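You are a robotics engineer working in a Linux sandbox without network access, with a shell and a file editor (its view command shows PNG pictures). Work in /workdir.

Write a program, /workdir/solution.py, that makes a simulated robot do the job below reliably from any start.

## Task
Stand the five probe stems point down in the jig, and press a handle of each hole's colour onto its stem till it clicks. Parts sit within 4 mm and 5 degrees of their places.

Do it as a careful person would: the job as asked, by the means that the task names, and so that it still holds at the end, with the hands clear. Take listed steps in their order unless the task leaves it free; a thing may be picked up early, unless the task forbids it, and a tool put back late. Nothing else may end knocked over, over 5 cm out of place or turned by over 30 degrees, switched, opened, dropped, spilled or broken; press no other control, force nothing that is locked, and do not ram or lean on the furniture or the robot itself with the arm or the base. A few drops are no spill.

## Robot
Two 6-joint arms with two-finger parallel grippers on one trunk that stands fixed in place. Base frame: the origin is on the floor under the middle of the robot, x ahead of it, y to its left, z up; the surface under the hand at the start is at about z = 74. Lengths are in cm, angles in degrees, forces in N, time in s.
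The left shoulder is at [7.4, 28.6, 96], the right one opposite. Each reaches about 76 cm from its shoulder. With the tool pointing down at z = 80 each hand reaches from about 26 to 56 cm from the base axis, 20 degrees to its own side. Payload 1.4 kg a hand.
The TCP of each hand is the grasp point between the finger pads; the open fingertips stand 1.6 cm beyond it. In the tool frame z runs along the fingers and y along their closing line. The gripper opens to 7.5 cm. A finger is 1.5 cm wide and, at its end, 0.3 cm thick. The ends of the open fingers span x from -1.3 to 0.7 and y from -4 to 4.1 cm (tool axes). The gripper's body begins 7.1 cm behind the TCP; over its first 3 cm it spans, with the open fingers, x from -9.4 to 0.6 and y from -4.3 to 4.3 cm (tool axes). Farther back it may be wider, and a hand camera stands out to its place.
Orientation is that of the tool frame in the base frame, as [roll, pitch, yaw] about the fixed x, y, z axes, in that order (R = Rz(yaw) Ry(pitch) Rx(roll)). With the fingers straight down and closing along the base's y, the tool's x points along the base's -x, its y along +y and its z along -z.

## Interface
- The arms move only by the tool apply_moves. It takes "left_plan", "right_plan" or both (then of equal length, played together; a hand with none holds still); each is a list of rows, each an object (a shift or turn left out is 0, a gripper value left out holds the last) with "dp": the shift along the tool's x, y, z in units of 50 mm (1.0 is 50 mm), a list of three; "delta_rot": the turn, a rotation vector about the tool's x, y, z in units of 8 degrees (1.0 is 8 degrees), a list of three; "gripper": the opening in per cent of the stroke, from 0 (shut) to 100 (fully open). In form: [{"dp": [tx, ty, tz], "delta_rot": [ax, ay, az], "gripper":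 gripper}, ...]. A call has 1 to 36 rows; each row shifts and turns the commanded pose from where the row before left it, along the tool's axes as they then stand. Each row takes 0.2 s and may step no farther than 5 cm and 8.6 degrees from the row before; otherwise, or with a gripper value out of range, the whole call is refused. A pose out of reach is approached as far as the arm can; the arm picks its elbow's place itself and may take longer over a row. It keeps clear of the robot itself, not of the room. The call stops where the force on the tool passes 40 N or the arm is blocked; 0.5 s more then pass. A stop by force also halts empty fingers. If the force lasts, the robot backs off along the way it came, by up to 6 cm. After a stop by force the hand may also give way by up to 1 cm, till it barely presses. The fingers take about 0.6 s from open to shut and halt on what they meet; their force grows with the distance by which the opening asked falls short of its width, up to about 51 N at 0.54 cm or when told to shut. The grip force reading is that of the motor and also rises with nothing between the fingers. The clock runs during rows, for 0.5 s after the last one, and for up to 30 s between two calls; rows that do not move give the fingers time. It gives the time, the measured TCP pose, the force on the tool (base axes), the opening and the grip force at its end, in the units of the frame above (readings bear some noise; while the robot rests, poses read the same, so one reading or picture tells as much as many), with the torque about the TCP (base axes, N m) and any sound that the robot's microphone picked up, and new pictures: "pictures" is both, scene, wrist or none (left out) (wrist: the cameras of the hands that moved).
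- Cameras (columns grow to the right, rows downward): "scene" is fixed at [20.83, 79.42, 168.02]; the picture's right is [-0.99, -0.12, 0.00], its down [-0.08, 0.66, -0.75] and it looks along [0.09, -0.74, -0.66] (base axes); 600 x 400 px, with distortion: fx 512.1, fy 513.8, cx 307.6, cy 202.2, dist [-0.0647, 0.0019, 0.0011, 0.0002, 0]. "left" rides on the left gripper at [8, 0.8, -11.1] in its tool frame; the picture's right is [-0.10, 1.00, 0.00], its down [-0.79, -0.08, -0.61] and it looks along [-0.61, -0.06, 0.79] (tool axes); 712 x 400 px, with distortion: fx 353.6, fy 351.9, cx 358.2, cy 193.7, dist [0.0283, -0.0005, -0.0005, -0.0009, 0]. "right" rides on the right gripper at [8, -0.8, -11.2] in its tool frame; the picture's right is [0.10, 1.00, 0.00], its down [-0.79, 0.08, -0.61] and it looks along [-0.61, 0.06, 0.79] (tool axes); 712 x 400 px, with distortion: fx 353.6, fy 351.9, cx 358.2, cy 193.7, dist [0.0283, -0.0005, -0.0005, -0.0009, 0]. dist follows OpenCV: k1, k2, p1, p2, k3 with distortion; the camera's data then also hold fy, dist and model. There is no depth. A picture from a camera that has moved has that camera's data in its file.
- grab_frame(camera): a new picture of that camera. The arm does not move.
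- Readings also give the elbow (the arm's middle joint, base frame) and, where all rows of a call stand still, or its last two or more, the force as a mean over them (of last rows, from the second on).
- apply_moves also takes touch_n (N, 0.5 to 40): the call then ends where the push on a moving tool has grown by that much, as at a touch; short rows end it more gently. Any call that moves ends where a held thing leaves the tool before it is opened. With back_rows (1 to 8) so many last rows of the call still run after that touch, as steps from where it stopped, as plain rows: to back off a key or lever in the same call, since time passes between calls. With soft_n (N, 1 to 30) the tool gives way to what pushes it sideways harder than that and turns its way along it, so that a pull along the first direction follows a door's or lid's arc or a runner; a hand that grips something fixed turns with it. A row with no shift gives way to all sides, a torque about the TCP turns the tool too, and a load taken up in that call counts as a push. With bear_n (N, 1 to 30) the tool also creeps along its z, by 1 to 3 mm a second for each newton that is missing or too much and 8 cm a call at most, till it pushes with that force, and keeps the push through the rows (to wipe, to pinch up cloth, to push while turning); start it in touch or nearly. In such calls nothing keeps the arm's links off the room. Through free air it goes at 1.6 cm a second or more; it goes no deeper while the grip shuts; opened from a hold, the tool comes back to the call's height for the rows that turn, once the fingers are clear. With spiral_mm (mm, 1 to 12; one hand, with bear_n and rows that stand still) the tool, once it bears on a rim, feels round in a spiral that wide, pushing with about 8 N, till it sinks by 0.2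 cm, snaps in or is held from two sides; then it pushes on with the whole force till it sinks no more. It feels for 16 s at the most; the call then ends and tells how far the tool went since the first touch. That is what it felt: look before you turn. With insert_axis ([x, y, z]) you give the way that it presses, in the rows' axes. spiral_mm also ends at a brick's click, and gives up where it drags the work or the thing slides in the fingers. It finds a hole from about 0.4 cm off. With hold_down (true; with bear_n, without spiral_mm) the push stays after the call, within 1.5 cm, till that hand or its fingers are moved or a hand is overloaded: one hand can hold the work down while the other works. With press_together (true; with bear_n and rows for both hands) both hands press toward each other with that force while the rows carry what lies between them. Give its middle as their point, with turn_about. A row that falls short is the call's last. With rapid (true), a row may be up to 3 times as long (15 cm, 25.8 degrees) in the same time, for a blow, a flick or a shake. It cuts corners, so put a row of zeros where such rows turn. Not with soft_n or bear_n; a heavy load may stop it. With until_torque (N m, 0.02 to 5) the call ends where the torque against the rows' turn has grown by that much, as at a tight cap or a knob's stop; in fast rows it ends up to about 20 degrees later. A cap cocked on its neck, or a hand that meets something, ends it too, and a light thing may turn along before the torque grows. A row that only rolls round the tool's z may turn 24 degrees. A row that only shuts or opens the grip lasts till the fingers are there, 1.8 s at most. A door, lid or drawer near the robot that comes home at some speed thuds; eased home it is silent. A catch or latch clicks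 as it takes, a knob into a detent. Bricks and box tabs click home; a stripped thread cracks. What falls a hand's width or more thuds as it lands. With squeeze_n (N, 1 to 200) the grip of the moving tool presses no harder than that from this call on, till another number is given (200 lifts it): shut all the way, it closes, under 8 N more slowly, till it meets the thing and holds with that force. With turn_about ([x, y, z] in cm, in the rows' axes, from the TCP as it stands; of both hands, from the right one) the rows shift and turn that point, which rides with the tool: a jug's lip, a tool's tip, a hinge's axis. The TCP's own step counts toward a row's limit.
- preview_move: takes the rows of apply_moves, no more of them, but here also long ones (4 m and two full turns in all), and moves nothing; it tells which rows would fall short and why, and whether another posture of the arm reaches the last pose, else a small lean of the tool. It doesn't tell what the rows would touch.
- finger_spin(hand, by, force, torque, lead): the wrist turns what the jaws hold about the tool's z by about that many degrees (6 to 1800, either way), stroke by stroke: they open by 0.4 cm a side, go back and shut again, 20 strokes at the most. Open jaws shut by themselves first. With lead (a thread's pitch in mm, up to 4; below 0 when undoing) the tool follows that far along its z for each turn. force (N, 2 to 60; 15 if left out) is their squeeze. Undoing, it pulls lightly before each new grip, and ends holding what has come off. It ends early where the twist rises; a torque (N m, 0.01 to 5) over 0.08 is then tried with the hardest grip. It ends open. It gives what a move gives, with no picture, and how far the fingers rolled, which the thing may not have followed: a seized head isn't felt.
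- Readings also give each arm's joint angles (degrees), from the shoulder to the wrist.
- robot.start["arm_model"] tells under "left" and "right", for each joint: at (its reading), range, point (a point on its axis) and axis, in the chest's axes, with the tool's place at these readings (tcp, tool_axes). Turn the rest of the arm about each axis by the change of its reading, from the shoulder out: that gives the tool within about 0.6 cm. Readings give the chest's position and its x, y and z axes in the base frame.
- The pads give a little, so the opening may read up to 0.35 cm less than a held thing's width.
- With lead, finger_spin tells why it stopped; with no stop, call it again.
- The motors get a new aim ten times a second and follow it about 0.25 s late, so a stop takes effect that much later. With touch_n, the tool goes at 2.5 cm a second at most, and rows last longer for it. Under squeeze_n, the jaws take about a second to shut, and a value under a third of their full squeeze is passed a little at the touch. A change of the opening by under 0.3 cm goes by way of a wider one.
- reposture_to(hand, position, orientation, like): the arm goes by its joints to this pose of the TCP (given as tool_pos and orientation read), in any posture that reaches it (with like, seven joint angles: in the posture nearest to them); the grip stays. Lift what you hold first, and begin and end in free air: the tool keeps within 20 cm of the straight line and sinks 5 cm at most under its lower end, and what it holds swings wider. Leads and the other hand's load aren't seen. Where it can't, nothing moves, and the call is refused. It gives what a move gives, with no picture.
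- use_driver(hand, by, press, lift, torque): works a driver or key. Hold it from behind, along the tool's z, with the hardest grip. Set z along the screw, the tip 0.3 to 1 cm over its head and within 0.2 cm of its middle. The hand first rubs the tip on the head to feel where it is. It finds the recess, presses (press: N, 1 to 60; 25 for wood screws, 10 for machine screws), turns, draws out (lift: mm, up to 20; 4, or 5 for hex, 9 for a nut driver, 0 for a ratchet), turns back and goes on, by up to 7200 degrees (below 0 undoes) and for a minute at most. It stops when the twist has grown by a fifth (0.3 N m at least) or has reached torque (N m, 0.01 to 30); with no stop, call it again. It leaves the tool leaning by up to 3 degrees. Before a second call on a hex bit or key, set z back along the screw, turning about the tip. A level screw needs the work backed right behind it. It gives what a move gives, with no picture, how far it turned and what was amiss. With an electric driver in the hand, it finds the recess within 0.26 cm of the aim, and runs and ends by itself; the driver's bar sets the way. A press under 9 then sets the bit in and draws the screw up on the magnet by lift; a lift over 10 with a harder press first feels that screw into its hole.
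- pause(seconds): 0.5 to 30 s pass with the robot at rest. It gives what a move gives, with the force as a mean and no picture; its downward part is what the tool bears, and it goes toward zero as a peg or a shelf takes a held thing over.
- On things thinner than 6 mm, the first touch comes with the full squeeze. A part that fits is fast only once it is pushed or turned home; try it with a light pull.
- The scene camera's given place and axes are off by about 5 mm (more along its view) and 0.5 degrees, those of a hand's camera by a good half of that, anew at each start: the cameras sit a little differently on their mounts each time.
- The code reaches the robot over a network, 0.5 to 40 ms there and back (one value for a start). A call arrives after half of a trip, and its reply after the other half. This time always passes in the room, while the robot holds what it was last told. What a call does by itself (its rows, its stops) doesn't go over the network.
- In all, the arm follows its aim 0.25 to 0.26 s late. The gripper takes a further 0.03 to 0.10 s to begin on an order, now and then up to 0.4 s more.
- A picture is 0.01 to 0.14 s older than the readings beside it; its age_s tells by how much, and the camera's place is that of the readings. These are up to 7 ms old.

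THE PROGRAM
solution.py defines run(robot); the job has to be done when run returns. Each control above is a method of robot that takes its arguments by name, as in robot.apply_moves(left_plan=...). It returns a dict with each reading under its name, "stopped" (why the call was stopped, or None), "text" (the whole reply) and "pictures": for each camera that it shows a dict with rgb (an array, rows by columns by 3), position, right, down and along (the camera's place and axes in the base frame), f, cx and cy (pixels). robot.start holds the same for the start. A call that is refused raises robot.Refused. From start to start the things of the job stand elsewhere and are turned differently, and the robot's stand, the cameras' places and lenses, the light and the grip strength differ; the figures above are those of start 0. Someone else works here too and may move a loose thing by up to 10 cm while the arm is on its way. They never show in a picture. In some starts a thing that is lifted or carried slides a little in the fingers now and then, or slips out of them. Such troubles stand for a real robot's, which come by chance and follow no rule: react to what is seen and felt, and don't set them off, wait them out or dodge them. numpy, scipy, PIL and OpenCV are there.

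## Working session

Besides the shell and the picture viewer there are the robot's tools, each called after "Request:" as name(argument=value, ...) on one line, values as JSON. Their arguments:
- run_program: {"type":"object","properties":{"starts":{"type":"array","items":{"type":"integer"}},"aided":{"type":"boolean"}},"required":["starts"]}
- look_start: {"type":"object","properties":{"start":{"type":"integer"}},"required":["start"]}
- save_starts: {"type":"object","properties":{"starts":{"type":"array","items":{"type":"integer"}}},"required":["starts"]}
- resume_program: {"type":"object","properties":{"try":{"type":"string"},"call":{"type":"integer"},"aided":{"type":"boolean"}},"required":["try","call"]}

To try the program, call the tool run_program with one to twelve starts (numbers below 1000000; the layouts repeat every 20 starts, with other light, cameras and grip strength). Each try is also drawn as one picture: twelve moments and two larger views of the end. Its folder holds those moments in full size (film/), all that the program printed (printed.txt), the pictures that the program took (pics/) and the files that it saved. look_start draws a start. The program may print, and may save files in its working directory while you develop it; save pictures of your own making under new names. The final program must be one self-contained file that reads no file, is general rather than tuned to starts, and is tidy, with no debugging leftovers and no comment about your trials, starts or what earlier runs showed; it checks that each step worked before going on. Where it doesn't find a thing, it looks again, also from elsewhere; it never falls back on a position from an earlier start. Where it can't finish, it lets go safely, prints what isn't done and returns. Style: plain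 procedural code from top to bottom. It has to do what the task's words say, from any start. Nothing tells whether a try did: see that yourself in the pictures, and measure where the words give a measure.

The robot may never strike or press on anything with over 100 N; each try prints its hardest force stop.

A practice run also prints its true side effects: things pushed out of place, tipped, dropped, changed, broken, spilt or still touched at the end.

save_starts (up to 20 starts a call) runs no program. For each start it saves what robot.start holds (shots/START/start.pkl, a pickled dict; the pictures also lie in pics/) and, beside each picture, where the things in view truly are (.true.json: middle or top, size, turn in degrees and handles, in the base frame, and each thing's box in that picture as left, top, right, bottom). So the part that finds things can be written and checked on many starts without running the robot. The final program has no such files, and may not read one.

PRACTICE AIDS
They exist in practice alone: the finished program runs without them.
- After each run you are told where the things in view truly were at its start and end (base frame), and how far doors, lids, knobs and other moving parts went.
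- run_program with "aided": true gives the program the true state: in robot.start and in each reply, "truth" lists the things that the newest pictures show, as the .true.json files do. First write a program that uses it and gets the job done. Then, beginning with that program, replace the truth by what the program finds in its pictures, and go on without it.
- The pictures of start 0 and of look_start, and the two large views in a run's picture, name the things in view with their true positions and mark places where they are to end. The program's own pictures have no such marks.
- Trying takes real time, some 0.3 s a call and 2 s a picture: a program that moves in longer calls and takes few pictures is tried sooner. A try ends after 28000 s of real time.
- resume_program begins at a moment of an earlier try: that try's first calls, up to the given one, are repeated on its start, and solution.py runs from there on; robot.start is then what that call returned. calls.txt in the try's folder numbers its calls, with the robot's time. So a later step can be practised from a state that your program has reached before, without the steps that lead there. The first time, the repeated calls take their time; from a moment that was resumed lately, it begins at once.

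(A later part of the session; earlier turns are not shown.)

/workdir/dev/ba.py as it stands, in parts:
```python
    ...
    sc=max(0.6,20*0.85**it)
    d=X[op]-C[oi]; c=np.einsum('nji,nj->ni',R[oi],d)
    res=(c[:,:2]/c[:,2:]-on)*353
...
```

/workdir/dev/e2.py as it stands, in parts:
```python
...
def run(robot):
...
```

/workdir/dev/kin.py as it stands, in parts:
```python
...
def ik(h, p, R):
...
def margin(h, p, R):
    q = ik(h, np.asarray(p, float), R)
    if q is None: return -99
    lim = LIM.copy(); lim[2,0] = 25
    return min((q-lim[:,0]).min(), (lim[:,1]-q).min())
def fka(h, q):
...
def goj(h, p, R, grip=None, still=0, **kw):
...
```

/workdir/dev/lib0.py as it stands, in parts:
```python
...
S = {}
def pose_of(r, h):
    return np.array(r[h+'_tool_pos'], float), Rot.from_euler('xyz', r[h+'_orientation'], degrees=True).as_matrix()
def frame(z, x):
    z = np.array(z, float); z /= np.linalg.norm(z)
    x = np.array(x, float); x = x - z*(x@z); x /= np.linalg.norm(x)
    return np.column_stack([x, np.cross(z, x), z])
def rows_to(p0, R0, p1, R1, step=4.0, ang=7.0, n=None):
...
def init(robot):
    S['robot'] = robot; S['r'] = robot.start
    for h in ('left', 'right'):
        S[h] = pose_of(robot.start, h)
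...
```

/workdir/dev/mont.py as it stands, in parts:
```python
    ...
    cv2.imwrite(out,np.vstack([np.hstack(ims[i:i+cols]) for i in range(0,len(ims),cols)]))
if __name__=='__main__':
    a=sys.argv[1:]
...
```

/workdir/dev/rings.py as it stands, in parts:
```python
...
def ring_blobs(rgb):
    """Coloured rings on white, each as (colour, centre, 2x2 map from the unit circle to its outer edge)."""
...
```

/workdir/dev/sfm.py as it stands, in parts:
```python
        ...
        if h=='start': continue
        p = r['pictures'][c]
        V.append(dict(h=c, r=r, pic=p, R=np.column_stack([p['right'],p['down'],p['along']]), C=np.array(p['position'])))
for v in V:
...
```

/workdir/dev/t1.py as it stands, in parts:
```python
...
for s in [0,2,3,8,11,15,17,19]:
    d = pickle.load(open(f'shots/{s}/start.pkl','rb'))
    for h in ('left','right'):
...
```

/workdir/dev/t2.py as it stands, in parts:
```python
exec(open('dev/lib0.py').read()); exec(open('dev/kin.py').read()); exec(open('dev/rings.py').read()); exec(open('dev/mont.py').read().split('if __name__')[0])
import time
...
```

View /workdir/v/a5.png

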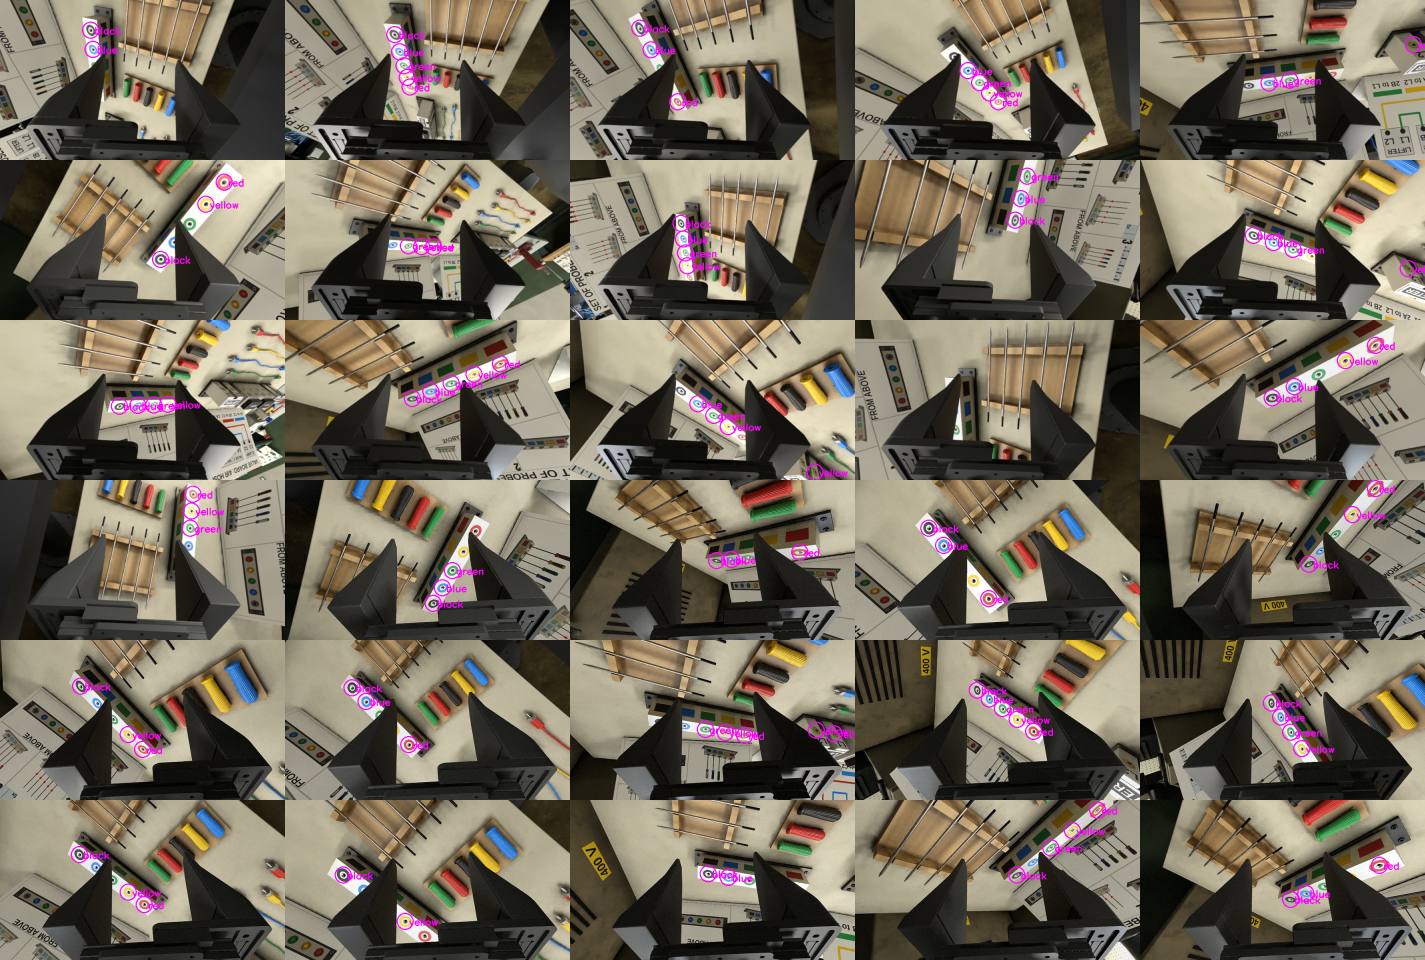

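```bash
cd /workdir; cat > dev/ba2.py <<'EOF'
exec(open('dev/lib0.py').read()); exec(open('dev/kin.py').read()); exec(open('dev/rings.py').read())
import sys, scipy.sparse as sp, scipy.sparse.linalg as spl
d2r=np.pi/180
def axes(h,q):
    p,R=fka(h,q); out=[]
    for j in range(6):
        d=np.zeros(6); d[j]=1e-3
        p2,R2=fka(h,q+d); out.append(np.r_[(p2-p)/1e-3, Rot.from_matrix(R2@R.T).as_rotvec(degrees=True)/1e-3])
    return np.array(out).T
def skew(a):
    z=np.zeros(len(a)); return np.stack([z,-a[:,2],a[:,1],a[:,2],z,-a[:,0],-a[:,1],a[:,0],z],1).reshape(-1,3,3)
def solve(run, use):
    V,X,oi,op,on,e=pickle.load(open(run+'/ba.pkl','rb'))
    ok=e<1.5; oi,op,on=oi[ok],op[ok],on[ok]; ow=np.ones(len(oi))
    names=['black','blue','green','yellow','red']
    X0={'0':[48.2,-9.92,79.83,4.83],'5':[46.94,.25,81.15,4.61]}[run[-1]]
    ring=np.array([[X0[0]+(k-2)*(0.11 if run[-1]=='0' else -.13),X0[1]+(k-2)*X0[3],X0[2]] for k in range(5)])
    for i,v in enumerate(V):
        p=v['pic']; K = np.array([[p['f'],0,p['cx']],[0,p['fy'],p['cy']],[0,0,1]])
        for n,c,A in ring_blobs(p['rgb']):
            k=names.index(n); nn=cv2.undistortPoints(c[None,None],K,p['dist'])[0,0]
            cc=v['Rt'].T@(ring[k]-v['Ct'])
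            if np.linalg.norm(cc[:2]/cc[2]-nn)<0.015:
                oi=np.r_[oi,i]; op=np.r_[op,len(X)+k]; on=np.r_[on,nn[None]]; ow=np.r_[ow,2]
        h=v['h']; pt,R=pose_of(v['r'],h); q=ik(h,pt,R); J=axes(h,q); v['q']=q; v['Rtool']=R
        com=R@np.array([-4.4,0,-12])
        tau=-(J[:3]+np.cross(J[3:].T*d2r,com).T)[2]/d2r/30
        cols=[np.eye(6)]; sg=[1.5]*6
        if 'grav' in use: cols+=[np.diag(tau)[:,1:5]]; sg+=[2]*4
        if 'gain' in use: cols+=[np.diag((q-[35,20,90,60,90,30])/60)]; sg+=[1]*6
        if 'sin' in use: cols+=[np.diag(np.sin(q*d2r)),np.diag(np.cos(q*d2r))]; sg+=[1]*12
        if 'sin2' in use: cols+=[np.diag(np.sin(2*q*d2r)),np.diag(np.cos(2*q*d2r))]; sg+=[.5]*12
        v['B']=np.concatenate(cols,1)
    X=np.r_[X,ring]; nb=V[0]['B'].shape[1]
    ext=[0.3]*3+[0.3]*3+([0.3]*6 if 'base' in use else [1e-4]*6)+([0.15]*6 if 'geo' in use else [1e-4]*6)
    sg=np.array(sg+ext); n=len(sg); th=np.zeros((2,n))
    def cam(v,t):
        h=v['h']; p0,R0=fka(h,v['q']); q=v['q']+v['B']@t[:nb]; p1,R1=fka(h,q); dR=R1@R0.T
        m=t[nb:]
        C=p1+dR@(v['C']-p0)+R1@m[:3]; R=R1@Rot.from_rotvec(m[3:6]*d2r).as_matrix()@R0.T@v['R']
        s=1 if h=='right' else -1; f=np.array([np.cos(s*q[0]*d2r),np.sin(s*q[0]*d2r),0]); l=np.array([-f[1],f[0],0]); dd=lambda a: np.sin(a*d2r)*f+np.cos(a*d2r)*np.array([0,0,1.])
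        C=C+m[12]*dd(q[1])+m[13]*dd(q[1]+q[2]-13.75)+m[14]*dd(q[1]+q[2]+q[3])+m[15]*f+m[16]*l
        B=Rot.from_rotvec(m[9:12]*d2r).as_matrix(); o=np.array([6,-30*s,92])
        return o+B@(C-o)+m[6:9],B@R
    for it in range(14):
        C=[];R=[];JJ=[]
        for v in V:
            a=int(v['h']=='left'); c,r=cam(v,th[a]); C.append(c);R.append(r)
            if it in (0,1,2,6):
                J=np.zeros((6,2*n))
                for k in range(n):
                    t=th[a].copy(); t[k]+=1e-3; c2,r2=cam(v,t); J[:,a*n+k]=np.r_[c2-c,cv2.Rodrigues(r2@r.T+0)[0][:,0] if 0 else Rot.from_matrix(r2@r.T).as_rotvec()]/1e-3
                v['J']=J
            JJ.append(v['J'])
        C=np.array(C);R=np.array(R);JJ=np.array(JJ)
        sc=max(0.5,20*0.5**it)
        d=X[op]-C[oi]; c=np.einsum('nji,nj->ni',R[oi],d)
        res=(c[:,:2]/c[:,2:]-on)*353
        e=np.linalg.norm(res,axis=1); w=np.sqrt(1/(1+(e/sc)**2))/0.4*ow
        Jp=np.zeros((len(c),2,3)); Jp[:,0,0]=Jp[:,1,1]=353/c[:,2]; Jp[:,:,2]=-353*c[:,:2]/c[:,2:]**2
        JX=Jp@R[oi].transpose(0,2,1)*w[:,None,None]
        Jt=np.concatenate([-JX, JX@skew(d)],2)@JJ[oi]; rw=res*w[:,None]
        U=np.zeros((len(X),3,3))+np.eye(3)*1e-3; np.add.at(U,op,JX.transpose(0,2,1)@JX)
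        Wm=np.zeros((len(X),3,2*n)); np.add.at(Wm,op,JX.transpose(0,2,1)@Jt)
        gx=np.zeros((len(X),3)); np.add.at(gx,op,np.einsum('nij,ni->nj',JX,rw))
        Jf=Jt.reshape(-1,2*n); Ui=np.linalg.inv(U); pw=np.tile(1/sg**2,2)
        H=Jf.T@Jf+np.diag(pw)-np.einsum('nia,nib->ab',Wm,Ui@Wm); g=Jf.T@rw.ravel()+pw*th.ravel()-np.einsum('nia,ni->a',Ui@Wm,gx)
        dt=-np.linalg.solve(H,g); th+=dt.reshape(2,n); X-=np.einsum('nij,nj->ni',Ui,gx+Wm@dt)
    print(run[-1],use,'med %.3f ring med %.3f 90%% %.3f'%(np.median(e),np.median(e[ow>1]),np.percentile(e[ow>1],90)),'rings',X[-3],'z',X[-5:,2],'pitch %.3f'%(np.linalg.norm(X[-1]-X[-5])/4))
    for a in (0,1): print('   ','RL'[a],th[a][sg>1e-3])
    return V,C,R,X
if __name__=='__main__':
    for use in ([],['grav'],['gain'],['sin'],['grav','base'],['grav','geo'],['grav','gain'],['grav','sin2']):
        solve(sys.argv[1],use)
EOF
export OMP_NUM_THREADS=1 OPENBLAS_NUM_THREADS=1; python3 dev/ba2.py runs/004_start0 > v/o0.txt & python3 dev/ba2.py runs/004_start5 > v/o5.txt; wait; cat v/o0.txt v/o5.txt
```

```text
0 [] med 0.706 ring med 0.994 90% 2.199 rings [ 47.13 -10.7   78.97] z [78.92 78.95 78.97 78.98 78.99] pitch 4.798
    R [-1.44  0.69  1.22  0.75 -1.6  -0.71  0.2   0.1   0.17  0.2  -0.22  0.01]
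    L [ 1.25  0.43  0.76 -1.05  0.77  1.9   0.25 -0.37  0.19 -0.13 -0.32  0.06]
0 ['grav'] med 0.646 ring med 0.773 90% 1.734 rings [ 46.89 -10.41  79.14] z [79.09 79.12 79.14 79.16 79.19] pitch 4.761
    R [-1.01 -1.32  0.88  1.21 -1.57 -0.44  0.96  0.45  2.06  3.97 -0.07  0.18  0.56  0.25  0.05 -0.04]
    L [ 1.25 -2.47  1.73 -0.77  0.81  2.08  1.28 -0.27  2.18  5.65  0.12 -0.5   0.62 -0.31 -0.25  0.03]
0 ['gain'] med 0.654 ring med 0.855 90% 1.804 rings [ 46.69 -10.11  79.56] z [79.5  79.54 79.56 79.58 79.59] pitch 4.704
    R [-0.71  0.71  0.86  1.11 -1.63 -0.49 -0.82 -0.94 -1.08 -0.75 -0.04  0.15 -0.04  0.08  0.18  0.06 -0.22  0.01]
    L [ 1.3  -0.35  1.21 -0.55  0.75  2.17 -0.72 -0.14 -0.86 -0.63 -0.52 -0.08  0.11 -0.36  0.36 -0.04 -0.59 -0.02]
0 ['sin'] med 0.594 ring med 0.715 90% 1.656 rings [ 46.93 -10.22  79.78] z [79.76 79.76 79.78 79.78 79.8 ] pitch 4.739
    R [-0.55  0.29 -0.28  1.85 -1.19 -1.04 -0.59 -0.14  0.61 -0.33 -0.29  0.24  0.1   0.1   0.39  0.61  0.1   0.36 -0.02  0.16  0.2   0.13 -0.08  0.14]
    L [-0.01 -3.56  1.62 -0.92  0.1   2.91  0.55  1.49 -1.03  0.62  0.73 -0.7   1.1   2.41  0.41  1.29  0.65 -0.55  0.13 -0.41  0.44 -0.14 -0.42 -0.03]
0 ['grav', 'base'] med 0.641 ring med 0.792 90% 1.696 rings [ 46.93 -10.44  79.33] z [79.31 79.32 79.33 79.33 79.34] pitch 4.757
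    R [-0.93 -1.86  1.2   1.45 -1.58 -0.4   1.17  0.17  2.14  3.68 -0.1   0.16  0.45  0.21  0.09 -0.06  0.11  0.05 -0.16 -0.21 -0.24 -0.04]
    L [ 1.07 -2.72  1.62 -0.9   0.88  1.98  1.29 -0.13  2.37  4.81  0.13 -0.5   0.69 -0.3  -0.29  0.04 -0.11 -0.05  0.16  0.04  0.24 -0.04]
0 ['grav', 'geo'] med 0.624 ring med 0.717 90% 1.575 rings [ 47.   -10.74  79.07] z [78.99 79.03 79.07 79.09 79.13] pitch 4.776
    R [-1.5  -0.37 -0.74  1.44 -1.46 -0.54  0.64  1.28  1.58  3.59 -0.08  0.14  0.4   0.17  0.13  0.04  0.15  0.26  0.3  -0.73  0.15  0.  ]
    L [ 1.51 -1.69  0.63 -0.65  0.84  1.84  1.13  0.24  1.33  6.17  0.14 -0.53  0.81 -0.35 -0.25  0.   -0.14  0.26 -0.45 -0.14  0.12  0.  ]
0 ['grav', 'gain'] med 0.615 ring med 0.692 90% 1.684 rings [ 47.08 -10.24  79.34] z [79.28 79.32 79.34 79.36 79.4 ] pitch 4.751
    R [-0.95  0.12 -1.23  1.75 -1.51 -0.52  0.4   1.6  -0.1   5.02 -0.57  0.16 -0.06 -0.3   0.25  0.07 -0.02  0.14  0.47  0.15 -0.08 -0.01]
    L [ 1.07 -2.01  0.72 -0.36  0.83  1.91  1.37  0.1   0.73  7.58 -0.38 -0.42 -0.17 -0.21  0.48 -0.17  0.14 -0.4   0.51 -0.14 -0.46 -0.  ]
0 ['grav', 'sin2'] med 0.576 ring med 0.640 90% 1.462 rings [ 47.15 -10.35  79.44] z [79.41 79.42 79.44 79.45 79.48] pitch 4.758
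    R [-1.09  0.43 -2.17  2.44 -1.41 -0.69  0.04  2.44 -2.3   1.38 -0.03  0.27 -0.14 -0.34  0.14  0.17  0.3  -0.17 -0.15  0.43 -0.02  0.07 -0.    0.19  0.4   0.19
 -0.06  0.07]
    L [ 1.08 -0.46  0.14 -0.24  0.73  2.01 -0.04  0.25  1.32 13.08 -0.03  0.5   0.15  0.19 -0.78 -0.26  0.23  0.23  0.09  0.1  -0.13  0.08  0.2  -0.34  0.41  0.01
 -0.52 -0.04]
5 [] med 0.701 ring med 1.055 90% 2.032 rings [46.13 -0.15 79.09] z [78.94 78.92 79.09 79.1  79.07] pitch 4.780
    R [ 0.18  0.42  1.54  1.58 -0.27 -0.76 -0.13  0.09 -0.32 -0.45 -0.29  0.11]
    L [-0.21  0.74  1.04  2.12 -2.6  -4.17 -0.42 -0.16  0.01  0.1  -0.31  0.15]
5 ['grav'] med 0.668 ring med 0.864 90% 1.726 rings [45.94 -0.02 79.19] z [79.1  79.11 79.19 79.21 79.19] pitch 4.766
    R [ 0.47 -0.87  1.35  1.92 -0.28 -0.54  0.66  0.19  1.37  3.38 -0.28  0.13 -0.1  -0.43 -0.12  0.14]
    L [-0.17 -2.79  2.31  2.21 -2.53 -4.    1.49 -0.32  2.88  6.9  -0.77 -0.38  0.46 -0.23  0.13  0.2 ]
5 ['gain'] med 0.648 ring med 0.880 90% 1.681 rings [45.94  0.02 79.57] z [79.46 79.47 79.57 79.6  79.59] pitch 4.725
    R [ 0.54  0.62  0.71  2.34 -0.18 -0.67 -0.55 -0.15 -0.25 -0.17 -0.05 -0.02 -0.27  0.01 -0.33 -0.63 -0.34  0.1 ]
    L [-0.12  0.39  0.52  3.   -2.71 -3.94 -0.98  0.34 -0.37 -0.46 -0.71  0.15 -0.57 -0.19  0.16  0.02 -0.42  0.16]
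5 ['sin'] med 0.596 ring med 0.796 90% 1.531 rings [46.15 -0.15 79.7 ] z [79.63 79.66 79.7  79.71 79.72] pitch 4.759
    R [ 0.54 -0.44  0.17  2.75 -0.42 -0.71 -0.29  0.49  0.1   0.03  0.39  0.14 -0.04  0.47  0.03  0.71  0.27  0.37 -0.23  0.05 -0.21 -0.59 -0.23  0.03]
    L [ 0.51 -0.72  0.34  2.52 -3.57 -3.89 -0.85  0.9  -0.22  0.29  1.11 -0.17 -0.19  0.57  0.28  1.39  0.72 -0.3  -0.56 -0.28  0.18 -0.08 -0.27  0.17]
5 ['grav', 'base'] med 0.665 ring med 0.862 90% 1.725 rings [45.69 -0.08 79.24] z [79.1  79.14 79.24 79.29 79.3 ] pitch 4.745
    R [ 0.36 -2.25  1.95  2.17 -0.24 -0.56  1.09 -0.07  1.2   2.21 -0.31  0.1  -0.2  -0.47 -0.15  0.12 -0.02  0.16 -0.24  0.01  0.5   0.01]
    L [-0.06 -2.21  2.67  2.15 -2.59 -3.88  1.6  -0.48  2.91 10.37 -0.79 -0.37  0.52 -0.23  0.14  0.2   0.02 -0.16  0.24 -0.28 -0.52  0.  ]
5 ['grav', 'geo'] med 0.631 ring med 0.775 90% 1.616 rings [46.26  0.14 78.76] z [78.69 78.69 78.76 78.75 78.74] pitch 4.781
    R [ 0.21  0.53 -0.77  2.08 -0.03 -0.74  0.28  1.58  0.05  4.65 -0.26  0.07  0.1  -0.48 -0.03  0.16  0.31  0.67  0.05 -0.79  0.27  0.  ]
    L [-0.32 -1.14 -0.31  1.98 -2.58 -4.15  1.01  1.67  0.9   5.39 -0.76 -0.39  0.41 -0.25  0.12  0.21 -0.27  0.43 -0.12 -0.71  0.22  0.  ]
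5 ['grav', 'gain'] med 0.637 ring med 0.790 90% 1.620 rings [46.2  -0.15 79.41] z [79.33 79.34 79.41 79.43 79.41] pitch 4.741
    R [ 0.21  1.22 -2.13  2.86 -0.17 -0.66 -0.64  2.8  -1.99  4.55 -0.38  1.2   0.09 -0.54  0.14 -0.01 -0.29  0.06 -0.03 -0.52 -0.19  0.09]
    L [-0.17 -2.05 -0.35  2.94 -2.52 -4.16  1.88  0.97 -0.52  4.06 -0.71 -0.39  0.22 -0.2  -0.11  0.11 -0.71 -0.31  0.36 -0.12 -0.15  0.18]
5 ['grav', 'sin2'] med 0.583 ring med 0.671 90% 1.495 rings [46.47 -0.25 79.63] z [79.58 79.59 79.63 79.63 79.6 ] pitch 4.783
    R [ 0.01 -2.69  0.41  3.4  -0.1  -0.67  2.75 -0.52 -0.49  4.24 -0.02 -0.46 -0.49 -0.24 -0.19  0.1   0.12  0.15  0.09  0.03 -0.17  0.11 -0.19  0.12 -0.18 -0.46
 -0.22  0.04]
    L [-0.03 -0.69  0.16  3.   -2.7  -4.41  0.92 -0.29  1.98 10.41 -0.34 -0.17  0.03  0.1  -0.6  -0.03  0.19 -0.06 -0.2   0.19 -0.3   0.03 -0.54 -0.29  0.17 -0.08
 -0.26  0.19]
```

```bash
cd /workdir; python3 - <<'EOF'
s=open('dev/ba2.py').read()
s=s.replace("        v['B']=np.concatenate(cols,1)","""        if 'gsign' in use: cols+=[np.diag(np.tanh(tau/0.02))[:,3:]]; sg+=[.5]*3
        qc=ik(h,*v['r']['cmd']); hub=ik(h,np.array([33,-8,99.] if h=='right' else [33,4,99.]),frame([0,0,-1],[-1,0,0]))
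        k=i%28; dr=np.sign(qc-hub) if k<16 else np.array([(-1,1)[(k-16)%2] if j==(k-16)//2 else (1 if j<(k-16)//2 else 0) for j in range(6)])
        v['dr']=dr; v['tau']=tau; v['qe']=qc-q
        if 'dir' in use: cols+=[np.diag(dr)]; sg+=[.5]*6
        if 'qe' in use: cols+=[np.diag(qc-q)]; sg+=[.5]*6
        v['B']=np.concatenate(cols,1)""")
s=s[:s.index("if __name__")]+"""if __name__=='__main__':
    for use in (['grav','gsign'],['grav','dir'],['grav','qe'],['grav','gsign','qe','dir']):
        solve(sys.argv[1],use)
"""
open('dev/ba2.py','w').write(s)
EOF
export OMP_NUM_THREADS=1 OPENBLAS_NUM_THREADS=1; python3 dev/ba2.py runs/004_start0 > v/o0.txt & python3 dev/ba2.py runs/004_start5 > v/o5.txt; wait; cat v/o0.txt v/o5.txt
```

```text
0 ['grav', 'gsign'] med 0.631 ring med 0.712 90% 1.717 rings [ 46.88 -10.39  79.16] z [79.11 79.14 79.16 79.18 79.21] pitch 4.757
    R [-1.   -1.28  0.75  1.25 -1.59 -0.41  0.96  0.54  1.98  4.87  0.   -0.07  0.9  -0.07  0.19  0.57  0.26  0.04 -0.03]
    L [ 1.24 -2.34  1.89 -0.74  0.8   2.07  1.25 -0.56  2.27  7.53  0.02 -0.13  1.12  0.11 -0.49  0.61 -0.31 -0.25  0.04]
0 ['grav', 'dir'] med 0.480 ring med 0.512 90% 1.244 rings [ 47.14 -10.57  79.43] z [79.39 79.41 79.43 79.44 79.44] pitch 4.786
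    R [-1.24 -1.05  0.32  1.58 -1.45 -0.75  0.86  0.48  1.28  2.49 -0.08 -0.03  0.01 -0.06 -0.06 -0.08  0.03  0.21  0.33  0.3   0.01  0.03]
    L [ 1.23 -1.43  0.26 -0.37  0.87  1.89  0.92  0.3   0.88  1.32 -0.09 -0.05 -0.   -0.01 -0.14 -0.02  0.22 -0.42  0.32 -0.16 -0.32 -0.01]
0 ['grav', 'qe'] med 0.489 ring med 0.475 90% 1.225 rings [ 47.02 -10.37  79.38] z [79.33 79.35 79.38 79.4  79.4 ] pitch 4.790
    R [-0.96 -1.09  0.44  1.71 -1.47 -0.66  0.92  0.24  1.3   2.06 -0.17 -0.05 -0.01 -0.1  -0.1  -0.14 -0.04  0.22  0.35  0.22  0.06  0.15]
    L [ 1.11 -2.35  1.72 -0.36  0.8   2.07  1.3  -0.87  2.19  1.44 -0.27 -0.06 -0.04 -0.04 -0.25 -0.13  0.16 -0.38  0.42 -0.15 -0.3   0.02]
0 ['grav', 'gsign', 'qe', 'dir'] med 0.433 ring med 0.354 90% 1.039 rings [ 47.11 -10.5   79.33] z [79.3  79.31 79.33 79.34 79.35] pitch 4.799
    R [-1.09 -0.9   0.68  1.75 -1.41 -0.66  0.9  -0.18  0.86  1.93  0.12  0.09  0.44 -0.05  0.01  0.01 -0.04 -0.07  0.   -0.16 -0.06 -0.02 -0.07  0.02 -0.13  0.07
  0.21  0.31  0.25 -0.05  0.03]
    L [ 1.15 -2.04  1.68 -0.45  0.79  2.05  1.16 -0.99  1.94  2.52  0.04 -0.08 -0.36  0.   -0.04  0.03 -0.01 -0.06  0.17 -0.27 -0.05 -0.09 -0.04 -0.17 -0.39  0.19
 -0.37  0.42 -0.14 -0.3  -0.  ]
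5 ['grav', 'gsign'] med 0.667 ring med 0.852 90% 1.729 rings [45.95 -0.04 79.17] z [79.1  79.1  79.17 79.19 79.18] pitch 4.765
    R [ 0.45 -0.84  1.32  1.89 -0.27 -0.56  0.64  0.26  1.31  3.17 -0.01  0.01  0.51 -0.28  0.13 -0.11 -0.42 -0.13  0.14]
    L [-0.15 -2.8   1.94  2.17 -2.53 -3.98  1.5   0.17  2.57  7.89 -0.02 -0.09  0.03 -0.78 -0.38  0.48 -0.21  0.11  0.21]
5 ['grav', 'dir'] med 0.433 ring med 0.386 90% 1.022 rings [46.46 -0.13 79.41] z [79.39 79.39 79.41 79.41 79.42] pitch 4.786
    R [ 0.09  0.04 -0.18  2.57 -0.08 -0.91  0.41  0.49  0.39  2.01 -0.13 -0.06  0.03 -0.07 -0.06 -0.07 -0.18  0.15 -0.26 -0.34 -0.17  0.15]
    L [-0.39 -0.32 -0.21  2.61 -2.58 -4.41  0.62  0.73 -0.08  1.87 -0.16 -0.07  0.04 -0.07 -0.07  0.   -0.51 -0.32  0.02 -0.2  -0.17  0.22]
5 ['grav', 'qe'] med 0.504 ring med 0.533 90% 1.161 rings [46.18  0.04 79.45] z [79.41 79.4  79.45 79.45 79.43] pitch 4.779
    R [ 0.39 -0.84  0.4   2.66 -0.21 -0.65  0.7   0.2   1.14  1.6  -0.1  -0.1  -0.02 -0.13 -0.12 -0.06 -0.32  0.14 -0.13 -0.35 -0.02  0.08]
    L [-0.32 -2.16  1.55  2.76 -2.56 -4.06  1.43 -0.51  1.75  2.45 -0.26 -0.1  -0.06 -0.12 -0.14 -0.09 -0.57 -0.36  0.2  -0.23 -0.2   0.19]
5 ['grav', 'gsign', 'qe', 'dir'] med 0.388 ring med 0.335 90% 0.793 rings [46.45 -0.07 79.48] z [79.47 79.46 79.48 79.46 79.47] pitch 4.792
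    R [ 0.12  0.15 -0.18  2.87 -0.09 -0.96  0.43  0.04  0.33  0.2   0.09  0.08  0.12 -0.12 -0.02  0.01 -0.04 -0.03  0.21 -0.1  -0.07 -0.01 -0.08 -0.11 -0.46 -0.18
  0.14 -0.32 -0.34 -0.14  0.13]
    L [-0.42 -0.73  0.4   2.76 -2.6  -4.24  0.78  0.01  0.55  0.1   0.03  0.03  0.11 -0.1   0.01  0.05 -0.08  0.1   0.12 -0.2  -0.09 -0.08 -0.06 -0.32 -0.18 -0.5
 -0.29  0.05 -0.16 -0.22  0.24]
```

```bash
cd /workdir; cat > dev/t3.py <<'EOF'
exec(open('dev/lib0.py').read()); exec(open('dev/kin.py').read()); exec(open('dev/rings.py').read())
import json
LAY={}
for s in range(20):
    d = pickle.load(open(f'shots/{s}/start.pkl','rb'))
    th={}
    for cam in ['scene','left','right']:
        for t in json.load(open(f'shots/{s}/pics/000_{cam}.true.json'))['things']: th[(t['name'],tuple(t['centre']))]=t
    P={}
    for cam in ['scene','left','right']:
        p=d['pictures'][cam]; K = np.array([[p['f'],0,p['cx']],[0,p['fy'],p['cy']],[0,0,1]]); R=np.column_stack([p['right'],p['down'],p['along']])
        rgb=p['rgb']; k=1
        if cam=='scene': rgb=cv2.resize(rgb,None,fx=2,fy=2,interpolation=cv2.INTER_CUBIC); k=2
        for n,c,A in ring_blobs(rgb):
            c=(c+.5)/k-.5
            dd=R@np.r_[cv2.undistortPoints(c[None,None],K,p['dist'])[0,0],1]; x=p['position']+dd*(79.4-p['position'][2])/dd[2]
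            if 38<x[0]<60: P.setdefault(cam,{})[n]=x[:2]
    names=['black','blue','green','yellow','red']
    out=[]
    for cam,v in P.items():
        v={n:x for n,x in v.items() if n!='yellow'}
        if len(v)>=2:
            k=np.array([names.index(n)-2 for n in v]); f=np.polyfit(k,np.array(list(v.values())),1)
            if abs(np.linalg.norm(f[0])-4.8)<1: out.append((cam,f[1].round(1),round(np.degrees(np.arctan2(f[0][1],f[0][0])))))
    plug=[t['centre'] for t in th.values() if t['name']=='green hose plug']
    print(s,[(a,b.tolist(),c) for a,b,c in out],[(t['name'],t['centre'],t['yaw'],t['size']) for t in th.values() if not any(k in t['name'] for k in ('handle','stem','plug'))],plug)
    LAY[s]=dict(jig=out,things=list(th.values()))
pickle.dump(LAY,open('dev/lay.pkl','wb'))
EOF
python3 dev/t3.py
```

```text
0 [('scene', [47.7, -9.6], 90), ('left', [47.3, -10.3], 89), ('right', [54.6, 9.6], -118)] [] [[38.1, 18.9, 74.7]]
1 [('scene', [47.5, -10.6], 90), ('left', [49.9, -7.6], 91), ('right', [47.8, -9.1], 90)] [] [[38.1, 18.9, 74.7]]
2 [('scene', [53.1, -5.4], 90), ('left', [50.1, -1.4], 83)] [] [[43.1, 23.9, 74.7]]
3 [('scene', [53.8, -19.6], -91), ('right', [51.6, -11.4], 93)] [] [[43.1, 18.9, 74.7]]
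4 [('scene', [52.7, -4.5], 90)] [] [[43.1, 23.9, 74.7]]
5 [('scene', [47.9, 0.2], 90), ('right', [49.3, 0.9], 88)] [] [[38.1, 28.9, 74.7]]
6 [('scene', [52.9, -10.9], 90)] [] [[43.1, 18.9, 74.7]]
7 [('left', [52.6, -8.0], 82)] [] [[43.1, 23.9, 74.7]]
8 [('scene', [53.3, 5.8], 91), ('right', [53.8, 6.3], 93)] [] [[43.1, 33.9, 74.7]]
9 [('scene', [53.0, -4.3], 90), ('right', [53.1, -4.6], 90)] [] [[43.1, 23.9, 74.7]]
10 [('scene', [54.0, -11.4], 90), ('right', [52.2, -12.5], 88)] [] [[43.1, 19.0, 74.7]]
11 [] [] [[43.1, 33.9, 74.7]]
12 [('scene', [48.8, -5.1], 90), ('right', [45.9, -4.9], 95)] [] [[38.1, 23.9, 74.7]]
13 [('right', [50.5, 0.1], 99)] [] [[43.1, 28.9, 74.7]]
14 [('scene', [47.6, 1.2], 90), ('right', [46.2, 0.3], 96)] [] [[38.1, 28.9, 74.7]]
15 [('scene', [47.6, -3.5], 90), ('right', [49.8, 8.7], -117)] [] [[38.1, 23.9, 74.7]]
16 [('scene', [53.3, -6.1], 90), ('right', [53.2, -7.0], 86)] [] [[43.1, 23.9, 74.7]]
17 [('scene', [53.5, -17.1], 90)] [] [[43.1, 13.9, 74.7]]
18 [('scene', [52.8, 5.3], 90), ('left', [50.6, 15.6], -81), ('right', [52.9, 3.7], 88)] [] [[43.1, 33.9, 74.7]]
19 [('scene', [53.1, -15.6], 90), ('right', [56.1, -18.4], 85)] [] [[43.1, 14.0, 74.7]]
```

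```bash
cd /workdir; cat > dev/t4.py <<'EOF'
exec(open('dev/lib0.py').read()); exec(open('dev/kin.py').read())
LAY=pickle.load(open('dev/lay.pkl','rb'))
up=np.array([0,0,1.])
def tool(e,n,a,sgn):
    a=np.radians(a); return frame(np.cos(a)*n+np.sin(a)*e, sgn*(np.cos(a)*e-np.sin(a)*n))
for s,L in LAY.items():
    g=[t['centre'] for t in L['things'] if t['name']=='green hose plug'][0]
    jig=np.array([g[0]+9.5,g[1]-29.2,79.4])
    line=''
    for kind in ('stem','handle'):
        T=sorted([t for t in L['things'] if t['name'].endswith(kind)],key=lambda t:t['centre'][0])
        line+=' | '
        for t in T[::2]:
            e=-np.array([np.cos(np.radians(t['yaw'])),np.sin(np.radians(t['yaw'])),0]); c=np.array(t['centre'])+(e*2 if kind=='stem' else 0)
            o=''
            for h in ('right','left'):
                for sgn in (1,-1):
                    best=None
                    for a in (20,10,0):
                        for b in (0,5,-5,10,-10,15,-15,20,-20,25,30):
                            n=-np.cos(np.radians(b))*up+np.sin(np.radians(b))*np.cross(up,e)
                            R=tool(e,n,a,sgn)
                            if min(margin(h,c,R),margin(h,c-R[:,2]*4,R))<5 : continue
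                            best=(a,b); break
                        if best: break
                    if best and (sgn==1 or 0): o+=f"{h[0].upper()}{'B' if sgn==1 else 'A'}{best[0]},{best[1]} "
            line+='['+o.strip()+']'
    print(s,jig[:2],line)
print()
for jig in ([47.6,-10.3],[47.6,-.3],[52.6,-15.3],[52.6,4.7]):
  for dy in (-9.6,9.6):
    for h in ('right','left'):
      for z in (85,100):
        o=[]
        for a in (0,20,45,60):
            ok=[psi for psi in range(-90,91,10) if margin(h,[jig[0],jig[1]+dy,z],tool(-up,np.array([np.cos(np.radians(psi)),np.sin(np.radians(psi)),0]),a,1))>6]
            o.append((a,(min(ok),max(ok)) if ok else None))
        print(jig,dy,h,z,o)
EOF
python3 dev/t4.py
```

```text
0 [ 47.6 -10.3]  | [RB20,0][RB20,0][RB20,0] | [RB20,0][RB20,5][RB20,20]
1 [ 47.6 -10.3]  | [RB20,0][RB20,0][RB20,0] | [RB10,0 LB20,0][RB10,5 LB20,0][RB10,20 LB20,0]
2 [52.6 -5.3]  | [RB20,0][RB20,0][RB20,0] | [RB20,0][RB20,10 LB20,-20][RB20,25 LB20,0]
3 [ 52.6 -10.3]  | [RB20,0][RB20,0][RB20,0] | [RB20,0][RB20,15][RB10,20 LB20,-20]
4 [52.6 -5.3]  | [RB20,0][RB20,0][RB20,0] | [RB10,25 LB20,0][RB0,10 LB20,0][RB0,30 LB20,0]
5 [47.6 -0.3]  | [RB20,0][RB20,0][RB20,0] | [RB10,5 LB20,0][RB10,25 LB20,0][RB0,15 LB20,0]
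6 [ 52.6 -10.3]  | [RB20,0][RB20,0][RB20,0] | [RB20,0][RB20,5][RB20,20]
7 [52.6 -5.3]  | [RB20,0][RB20,0][RB20,0] | [RB10,0 LB20,0][RB10,5 LB20,0][RB10,25 LB20,0]
8 [52.6  4.7]  | [RB20,0][RB20,5][RB20,15] | [LB20,0][LB20,0][LB20,0]
9 [52.6 -5.3]  | [RB20,0][RB20,0][RB20,0] | [RB0,0 LB20,0][RB0,10 LB20,0][RB0,30 LB20,0]
10 [ 52.6 -10.2]  | [RB20,0][RB20,0][RB20,0] | [RB20,0][RB20,10 LB20,-15][RB20,25 LB20,0]
11 [52.6  4.7]  | [RB20,0][RB20,0][RB20,0] | [RB0,20 LB20,0][LB20,0][LB20,0]
12 [47.6 -5.3]  | [RB20,0][RB20,0][RB20,0] | [RB0,0 LB20,0][RB0,0 LB20,0][RB0,0 LB20,0]
13 [52.6 -0.3]  | [RB20,0][RB20,0][RB20,0] | [LB20,0][LB20,0][LB20,0]
14 [47.6 -0.3]  | [RB20,0][RB20,0][RB20,0] | [RB10,5 LB20,-10][RB10,25 LB20,0][RB0,15 LB20,0]
15 [47.6 -5.3]  | [RB20,0][RB20,0][RB20,0] | [RB20,0][RB20,5][RB20,25]
16 [52.6 -5.3]  | [RB20,0][RB20,0][RB20,0] | [RB0,0 LB20,0][RB0,5 LB20,0][RB0,25 LB20,0]
17 [ 52.6 -15.3]  | [RB20,0][RB20,0][RB20,0] | [RB20,0][RB20,15 LB20,-10][RB20,30 LB20,0]
18 [52.6  4.7]  | [RB20,0][RB20,0][RB20,5] | [RB10,15][RB0,20 LB20,0][LB20,0]
19 [ 52.6 -15.2]  | [RB20,0][RB20,0][RB20,0] | [RB20,0][RB20,0][RB20,10]

[47.6, -10.3] -9.6 right 85 [(0, None), (20, (-60, 90)), (45, (-80, 90)), (60, (-80, 90))]
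[47.6, -10.3] -9.6 right 100 [(0, (-40, 70)), (20, (-50, 80)), (45, (-60, 80)), (60, (-50, 80))]
[47.6, -10.3] -9.6 left 85 [(0, (-90, 10)), (20, (-90, 0)), (45, (-70, -30)), (60, None)]
[47.6, -10.3] -9.6 left 100 [(0, (-90, 10)), (20, (-90, -10)), (45, None), (60, None)]
[47.6, -10.3] 9.6 right 85 [(0, (-20, 90)), (20, (-40, 90)), (45, (-40, 90)), (60, (-50, 90))]
[47.6, -10.3] 9.6 right 100 [(0, (-20, 90)), (20, (-30, 90)), (45, (-20, 90)), (60, (0, 70))]
[47.6, -10.3] 9.6 left 85 [(0, (-90, 20)), (20, (-90, 40)), (45, (-90, 40)), (60, (-90, 40))]
[47.6, -10.3] 9.6 left 100 [(0, (-90, 20)), (20, (-90, 30)), (45, (-90, 20)), (60, (-70, -10))]
[47.6, -0.3] -9.6 right 85 [(0, (-30, -30)), (20, (-50, 90)), (45, (-60, 90)), (60, (-70, 90))]
[47.6, -0.3] -9.6 right 100 [(0, (-30, 80)), (20, (-40, 90)), (45, (-40, 90)), (60, (-30, 80))]
[47.6, -0.3] -9.6 left 85 [(0, (-90, 20)), (20, (-90, 20)), (45, (-90, 10)), (60, (-80, -10))]
[47.6, -0.3] -9.6 left 100 [(0, (-90, 20)), (20, (-90, 10)), (45, (-80, -10)), (60, None)]
[47.6, -0.3] 9.6 right 85 [(0, (-20, 90)), (20, (-20, 90)), (45, (-20, 90)), (60, (0, 80))]
[47.6, -0.3] 9.6 right 100 [(0, (-20, 90)), (20, (-20, 90)), (45, (10, 80)), (60, None)]
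[47.6, -0.3] 9.6 left 85 [(0, (30, 30)), (20, (-90, 50)), (45, (-90, 60)), (60, (-90, 70))]
[47.6, -0.3] 9.6 left 100 [(0, (-80, 30)), (20, (-90, 40)), (45, (-90, 40)), (60, (-80, 30))]
[52.6, -15.3] -9.6 right 85 [(0, (-50, 60)), (20, (-70, 80)), (45, (-80, 90)), (60, (-90, 90))]
[52.6, -15.3] -9.6 right 100 [(0, (-50, 60)), (20, (-60, 70)), (45, (-60, 70)), (60, (-50, 60))]
[52.6, -15.3] -9.6 left 85 [(0, (-80, -20)), (20, (-70, -30)), (45, None), (60, None)]
[52.6, -15.3] -9.6 left 100 [(0, (-80, -20)), (20, None), (45, None), (60, None)]
[52.6, -15.3] 9.6 right 85 [(0, (-30, 90)), (20, (-50, 90)), (45, (-50, 90)), (60, (-50, 90))]
[52.6, -15.3] 9.6 right 100 [(0, (-30, 90)), (20, (-40, 90)), (45, (-30, 80)), (60, (10, 50))]
[52.6, -15.3] 9.6 left 85 [(0, (-90, 20)), (20, (-90, 30)), (45, (-90, 20)), (60, (-60, -10))]
[52.6, -15.3] 9.6 left 100 [(0, (-90, 20)), (20, (-90, 20)), (45, (-60, -10)), (60, None)]
[52.6, 4.7] -9.6 right 85 [(0, (-30, 90)), (20, (-40, 90)), (45, (-50, 90)), (60, (-40, 90))]
[52.6, 4.7] -9.6 right 100 [(0, (-30, 90)), (20, (-40, 90)), (45, (-20, 80)), (60, (10, 40))]
[52.6, 4.7] -9.6 left 85 [(0, (-90, 20)), (20, (-90, 30)), (45, (-90, 20)), (60, (-70, -10))]
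[52.6, 4.7] -9.6 left 100 [(0, (-90, 20)), (20, (-90, 20)), (45, (-70, -10)), (60, None)]
[52.6, 4.7] 9.6 right 85 [(0, (-20, 90)), (20, (-10, 90)), (45, (20, 70)), (60, None)]
[52.6, 4.7] 9.6 right 100 [(0, (-20, 90)), (20, (0, 90)), (45, None), (60, None)]
[52.6, 4.7] 9.6 left 85 [(0, (-80, 40)), (20, (-90, 60)), (45, (-90, 60)), (60, (-90, 70))]
[52.6, 4.7] 9.6 left 100 [(0, (-80, 40)), (20, (-90, 50)), (45, (-80, 40)), (60, (-70, 30))]
```

```bash
cd /workdir; cat > dev/e3.py <<'EOF'
def qm(r,h): return ik(h,*pose_of(r,h))
def send(h,q,still=0,**kw):
    p,R=fka(h,q); rows=rows_to(*S[h],p,R)+[{'dp':[0,0,0]}]*still
    r=S['robot'].apply_moves(**{h+'_plan':rows},**kw); S[h]=(p,R); return r
def run(robot):
    init(robot); h='right'
    R=frame([np.cos(.35),0.1,-np.sin(.35)],[0,0,-1]); p=np.array([45,-8,96.])
    goj('left',[25,45,100],frame([0,0,-1],[-1,0,0]))
    goj(h,p,R,still=3)
    q0=ik(h,p,R); print(q0)
    for k in range(3):
        r=send(h,q0,4); print('wait',r['t'],qm(r,h)-q0)
    for d in list(np.arange(0.2,2.1,0.2))+list(np.arange(1.8,-2.1,-0.2))+list(np.arange(-1.8,0.1,.2)):
        r=send(h,q0+d,1); print('ramp %.1f'%d,qm(r,h)-q0, 'e',qm(r,h)-q0-d)
    rng=np.random.default_rng(0); qc=q0.copy()
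    for k in range(6):
        tgt=p+rng.normal(size=3)*0.15; qt=ik(h,tgt,R); out=[]
        for it in range(7):
            qc=qc+(qt-qm(r,h))
            r=send(h,qc,1); out.append((pose_of(r,h)[0]-tgt).round(2).tolist())
        print('int',out)
    for k in range(6):
        tgt=p+rng.normal(size=3)*0.15; qt=ik(h,tgt,R); out=[]; qc=qt.copy()
        for it in range(4):
            if it: qc=qc+(qt-qm(r,h))
            P=[S[h]]+[fka(h,qc+a) for a in (1.5,1.5,-1.2,-1.2,.9,.9,-.6,-.6,.3,.3,0,0)]
            r=robot.apply_moves(right_plan=[rows_to(*a,*b,n=1)[0] for a,b in zip(P,P[1:])]); S[h]=P[-1]
            out.append((pose_of(r,h)[0]-tgt).round(2).tolist())
        print('dither',out, qm(r,h)-qc)
EOF
cat dev/lib0.py dev/kin.py dev/e3.py > solution.py
```

```text
(no output)
```

Request:
run_program(starts=[0])

```text
start 0: the program crashed; ended at 88 s after 88 calls; force stops 0; side effects: none; picture: runs/005_start0/film.png
truly, at the start (base frame, cm): probe stem middle [23.5, -21.4, 76.6], turned 90.0 degrees; probe stem middle [27.1, -21.6, 76.6], turned 90.0 degrees; probe stem middle [30.7, -21.8, 76.6], turned 90.0 degrees; probe stem middle [34.3, -21.4, 76.6], turned 90.0 degrees; probe stem middle [37.9, -21.6, 76.6], turned 90.0 degrees; red handle middle [36.0, 5.2, 75.7], turned 102.0 degrees; yellow handle middle [29.2, 2.9, 75.7], turned 102.0 degrees; green handle middle [39.4, 6.4, 75.7], turned 102.0 degrees; blue handle middle [25.8, 1.8, 75.7], turned 102.0 degrees; black handle middle [32.6, 4.1, 75.7], turned 102.0 degrees; handle board middle [32.6, 4.1, 74.5], turned -71.0 degrees; red hose plug middle [25.2, 14.9, 74.7], turned 90.0 degrees; blue hose plug middle [33.8, 14.9, 74.7], turned 90.0 degrees; stem rest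 middle [30.7, -21.6, 75.4], turned -90.0 degrees; yellow hose plug middle [29.5, 18.9, 74.7], turned 90.0 degrees; green hose plug middle [38.1, 18.9, 74.7], turned 90.0 degrees
truly, at the end (base frame, cm): probe stem middle [23.5, -21.4, 76.6], turned 90.0 degrees; probe stem middle [27.1, -21.6, 76.6], turned 90.0 degrees; probe stem middle [30.7, -21.8, 76.6], turned 90.0 degrees; probe stem middle [34.3, -21.4, 76.6], turned 90.0 degrees; probe stem middle [37.9, -21.6, 76.6], turned 90.0 degrees; red handle middle [36.0, 5.2, 75.7], turned 102.0 degrees; yellow handle middle [29.2, 2.9, 75.7], turned 102.0 degrees; green handle middle [39.4, 6.4, 75.7], turned 102.0 degrees; blue handle middle [25.8, 1.8, 75.7], turned 102.0 degrees; black handle middle [32.6, 4.1, 75.7], turned 102.0 degrees; handle board middle [32.6, 4.1, 74.5], turned -71.0 degrees; leaflet middle [69.1, -14.6, 87.3], turned -103.0 degrees; stem rest middle [30.7, -21.6, 75.4], turned -90.0 degrees; blue hose plug middle [33.8, 14.9, 74.7], turned 90.0 degrees; green hose plug middle [38.1, 18.9, 74.7], turned 90.0 degrees; yellow hose plug middle [29.5, 18.9, 74.7], turned 90.0 degrees
1.07 -1.01 -1.4  -1.52] e [0.54 1.18 0.93 0.99 0.6  0.48]
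ramp -1.8 [-1.42 -0.79 -1.12 -1.06 -1.26 -1.44] e [0.38 1.01 0.68 0.74 0.54 0.36]
ramp -1.6 [-1.45 -0.82 -1.09 -1.11 -1.39 -1.43] e [0.15 0.78 0.51 0.49 0.21 0.17]
ramp -1.4 [-1.21 -0.81 -1.13 -1.04 -1.26 -1.37] e [0.19 0.59 0.27 0.36 0.14 0.03]
ramp -1.2 [-1.19 -0.82 -1.09 -1.09 -1.34 -1.38] e [ 0.01  0.38  0.11  0.11 -0.14 -0.18]
ramp -1.0 [-1.11 -0.75 -1.12 -1.12 -1.26 -1.34] e [-0.11  0.25 -0.12 -0.12 -0.26 -0.34]
ramp -0.8 [-1.09 -0.74 -1.17 -0.98 -1.35 -1.32] e [-0.29  0.06 -0.37 -0.18 -0.55 -0.52]
ramp -0.6 [-0.98 -0.76 -1.16 -0.93 -1.1  -0.99] e [-0.38 -0.16 -0.56 -0.33 -0.5  -0.39]
ramp -0.4 [-0.7  -0.69 -1.14 -0.96 -0.85 -0.85] e [-0.3  -0.29 -0.74 -0.56 -0.45 -0.45]
ramp -0.2 [-0.52 -0.74 -0.73 -0.82 -0.73 -0.67] e [-0.32 -0.54 -0.53 -0.62 -0.53 -0.47]
ramp -0.0 [-0.46 -0.73 -0.56 -0.98 -0.67 -0.67] e [-0.46 -0.73 -0.56 -0.98 -0.67 -0.67]
int [[0.07, 0.17, 0.13], [-0.17, -0.04, -0.29], [-0.13, -0.09, -0.3], [-0.11, -0.23, -0.29], [-0.09, -0.23, -0.27], [-0.05, -0.03, -0.13], [-0.05, -0.02, -0.13]]
int [[-0.05, 0.04, -0.08], [-0.02, 0.04, -0.08], [-0.07, 0.09, -0.08], [-0.02, -0.04, -0.1], [-0.03, -0.02, -0.08], [-0.04, 0.01, -0.06], [-0.04, 0.09, -0.05]]
int [[-0.19, -0.16, 0.1], [-0.1, -0.05, 0.18], [0.0, -0.02, -0.09], [0.07, -0.03, 0.03], [0.06, 0.02, 0.05], [0.06, 0.02, 0.05], [0.13, 0.08, 0.16]]
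int [[0.52, 0.33, 0.11], [0.07, 0.03, -0.34], [0.05, 0.04, 0.15], [-0.05, -0.05, -0.04], [-0.07, -0.05, -0.05], [-0.07, -0.04, -0.05], [-0.07, -0.04, -0.05]]
int [[0.08, -0.08, 0.15], [0.01, 0.11, 0.22], [-0.07, 0.05, 0.06], [-0.06, 0.0, 0.04], [-0.05, -0.02, 0.03], [-0.17, -0.13, -0.24], [-0.05, -0.11, -0.05]]
int [[-0.09, -0.01, 0.09], [-0.07, 0.03, 0.08], [-0.06, 0.07, 0.09], [-0.05, 0.06, -0.03], [-0.03, 0.03, -0.17], [-0.01, 0.02, -0.15], [0.01, -0.01, -0.14]]
Traceback (most recent call last):
  File "solution.py", line 128, in run
    r=robot.apply_moves(right_plan=[rows_to(*a,*b,n=1)[0] for a,b in zip(P,P[1:])]); S[h]=P[-1]
Refused: row 3 steps farther than a row can; nothing moved
```

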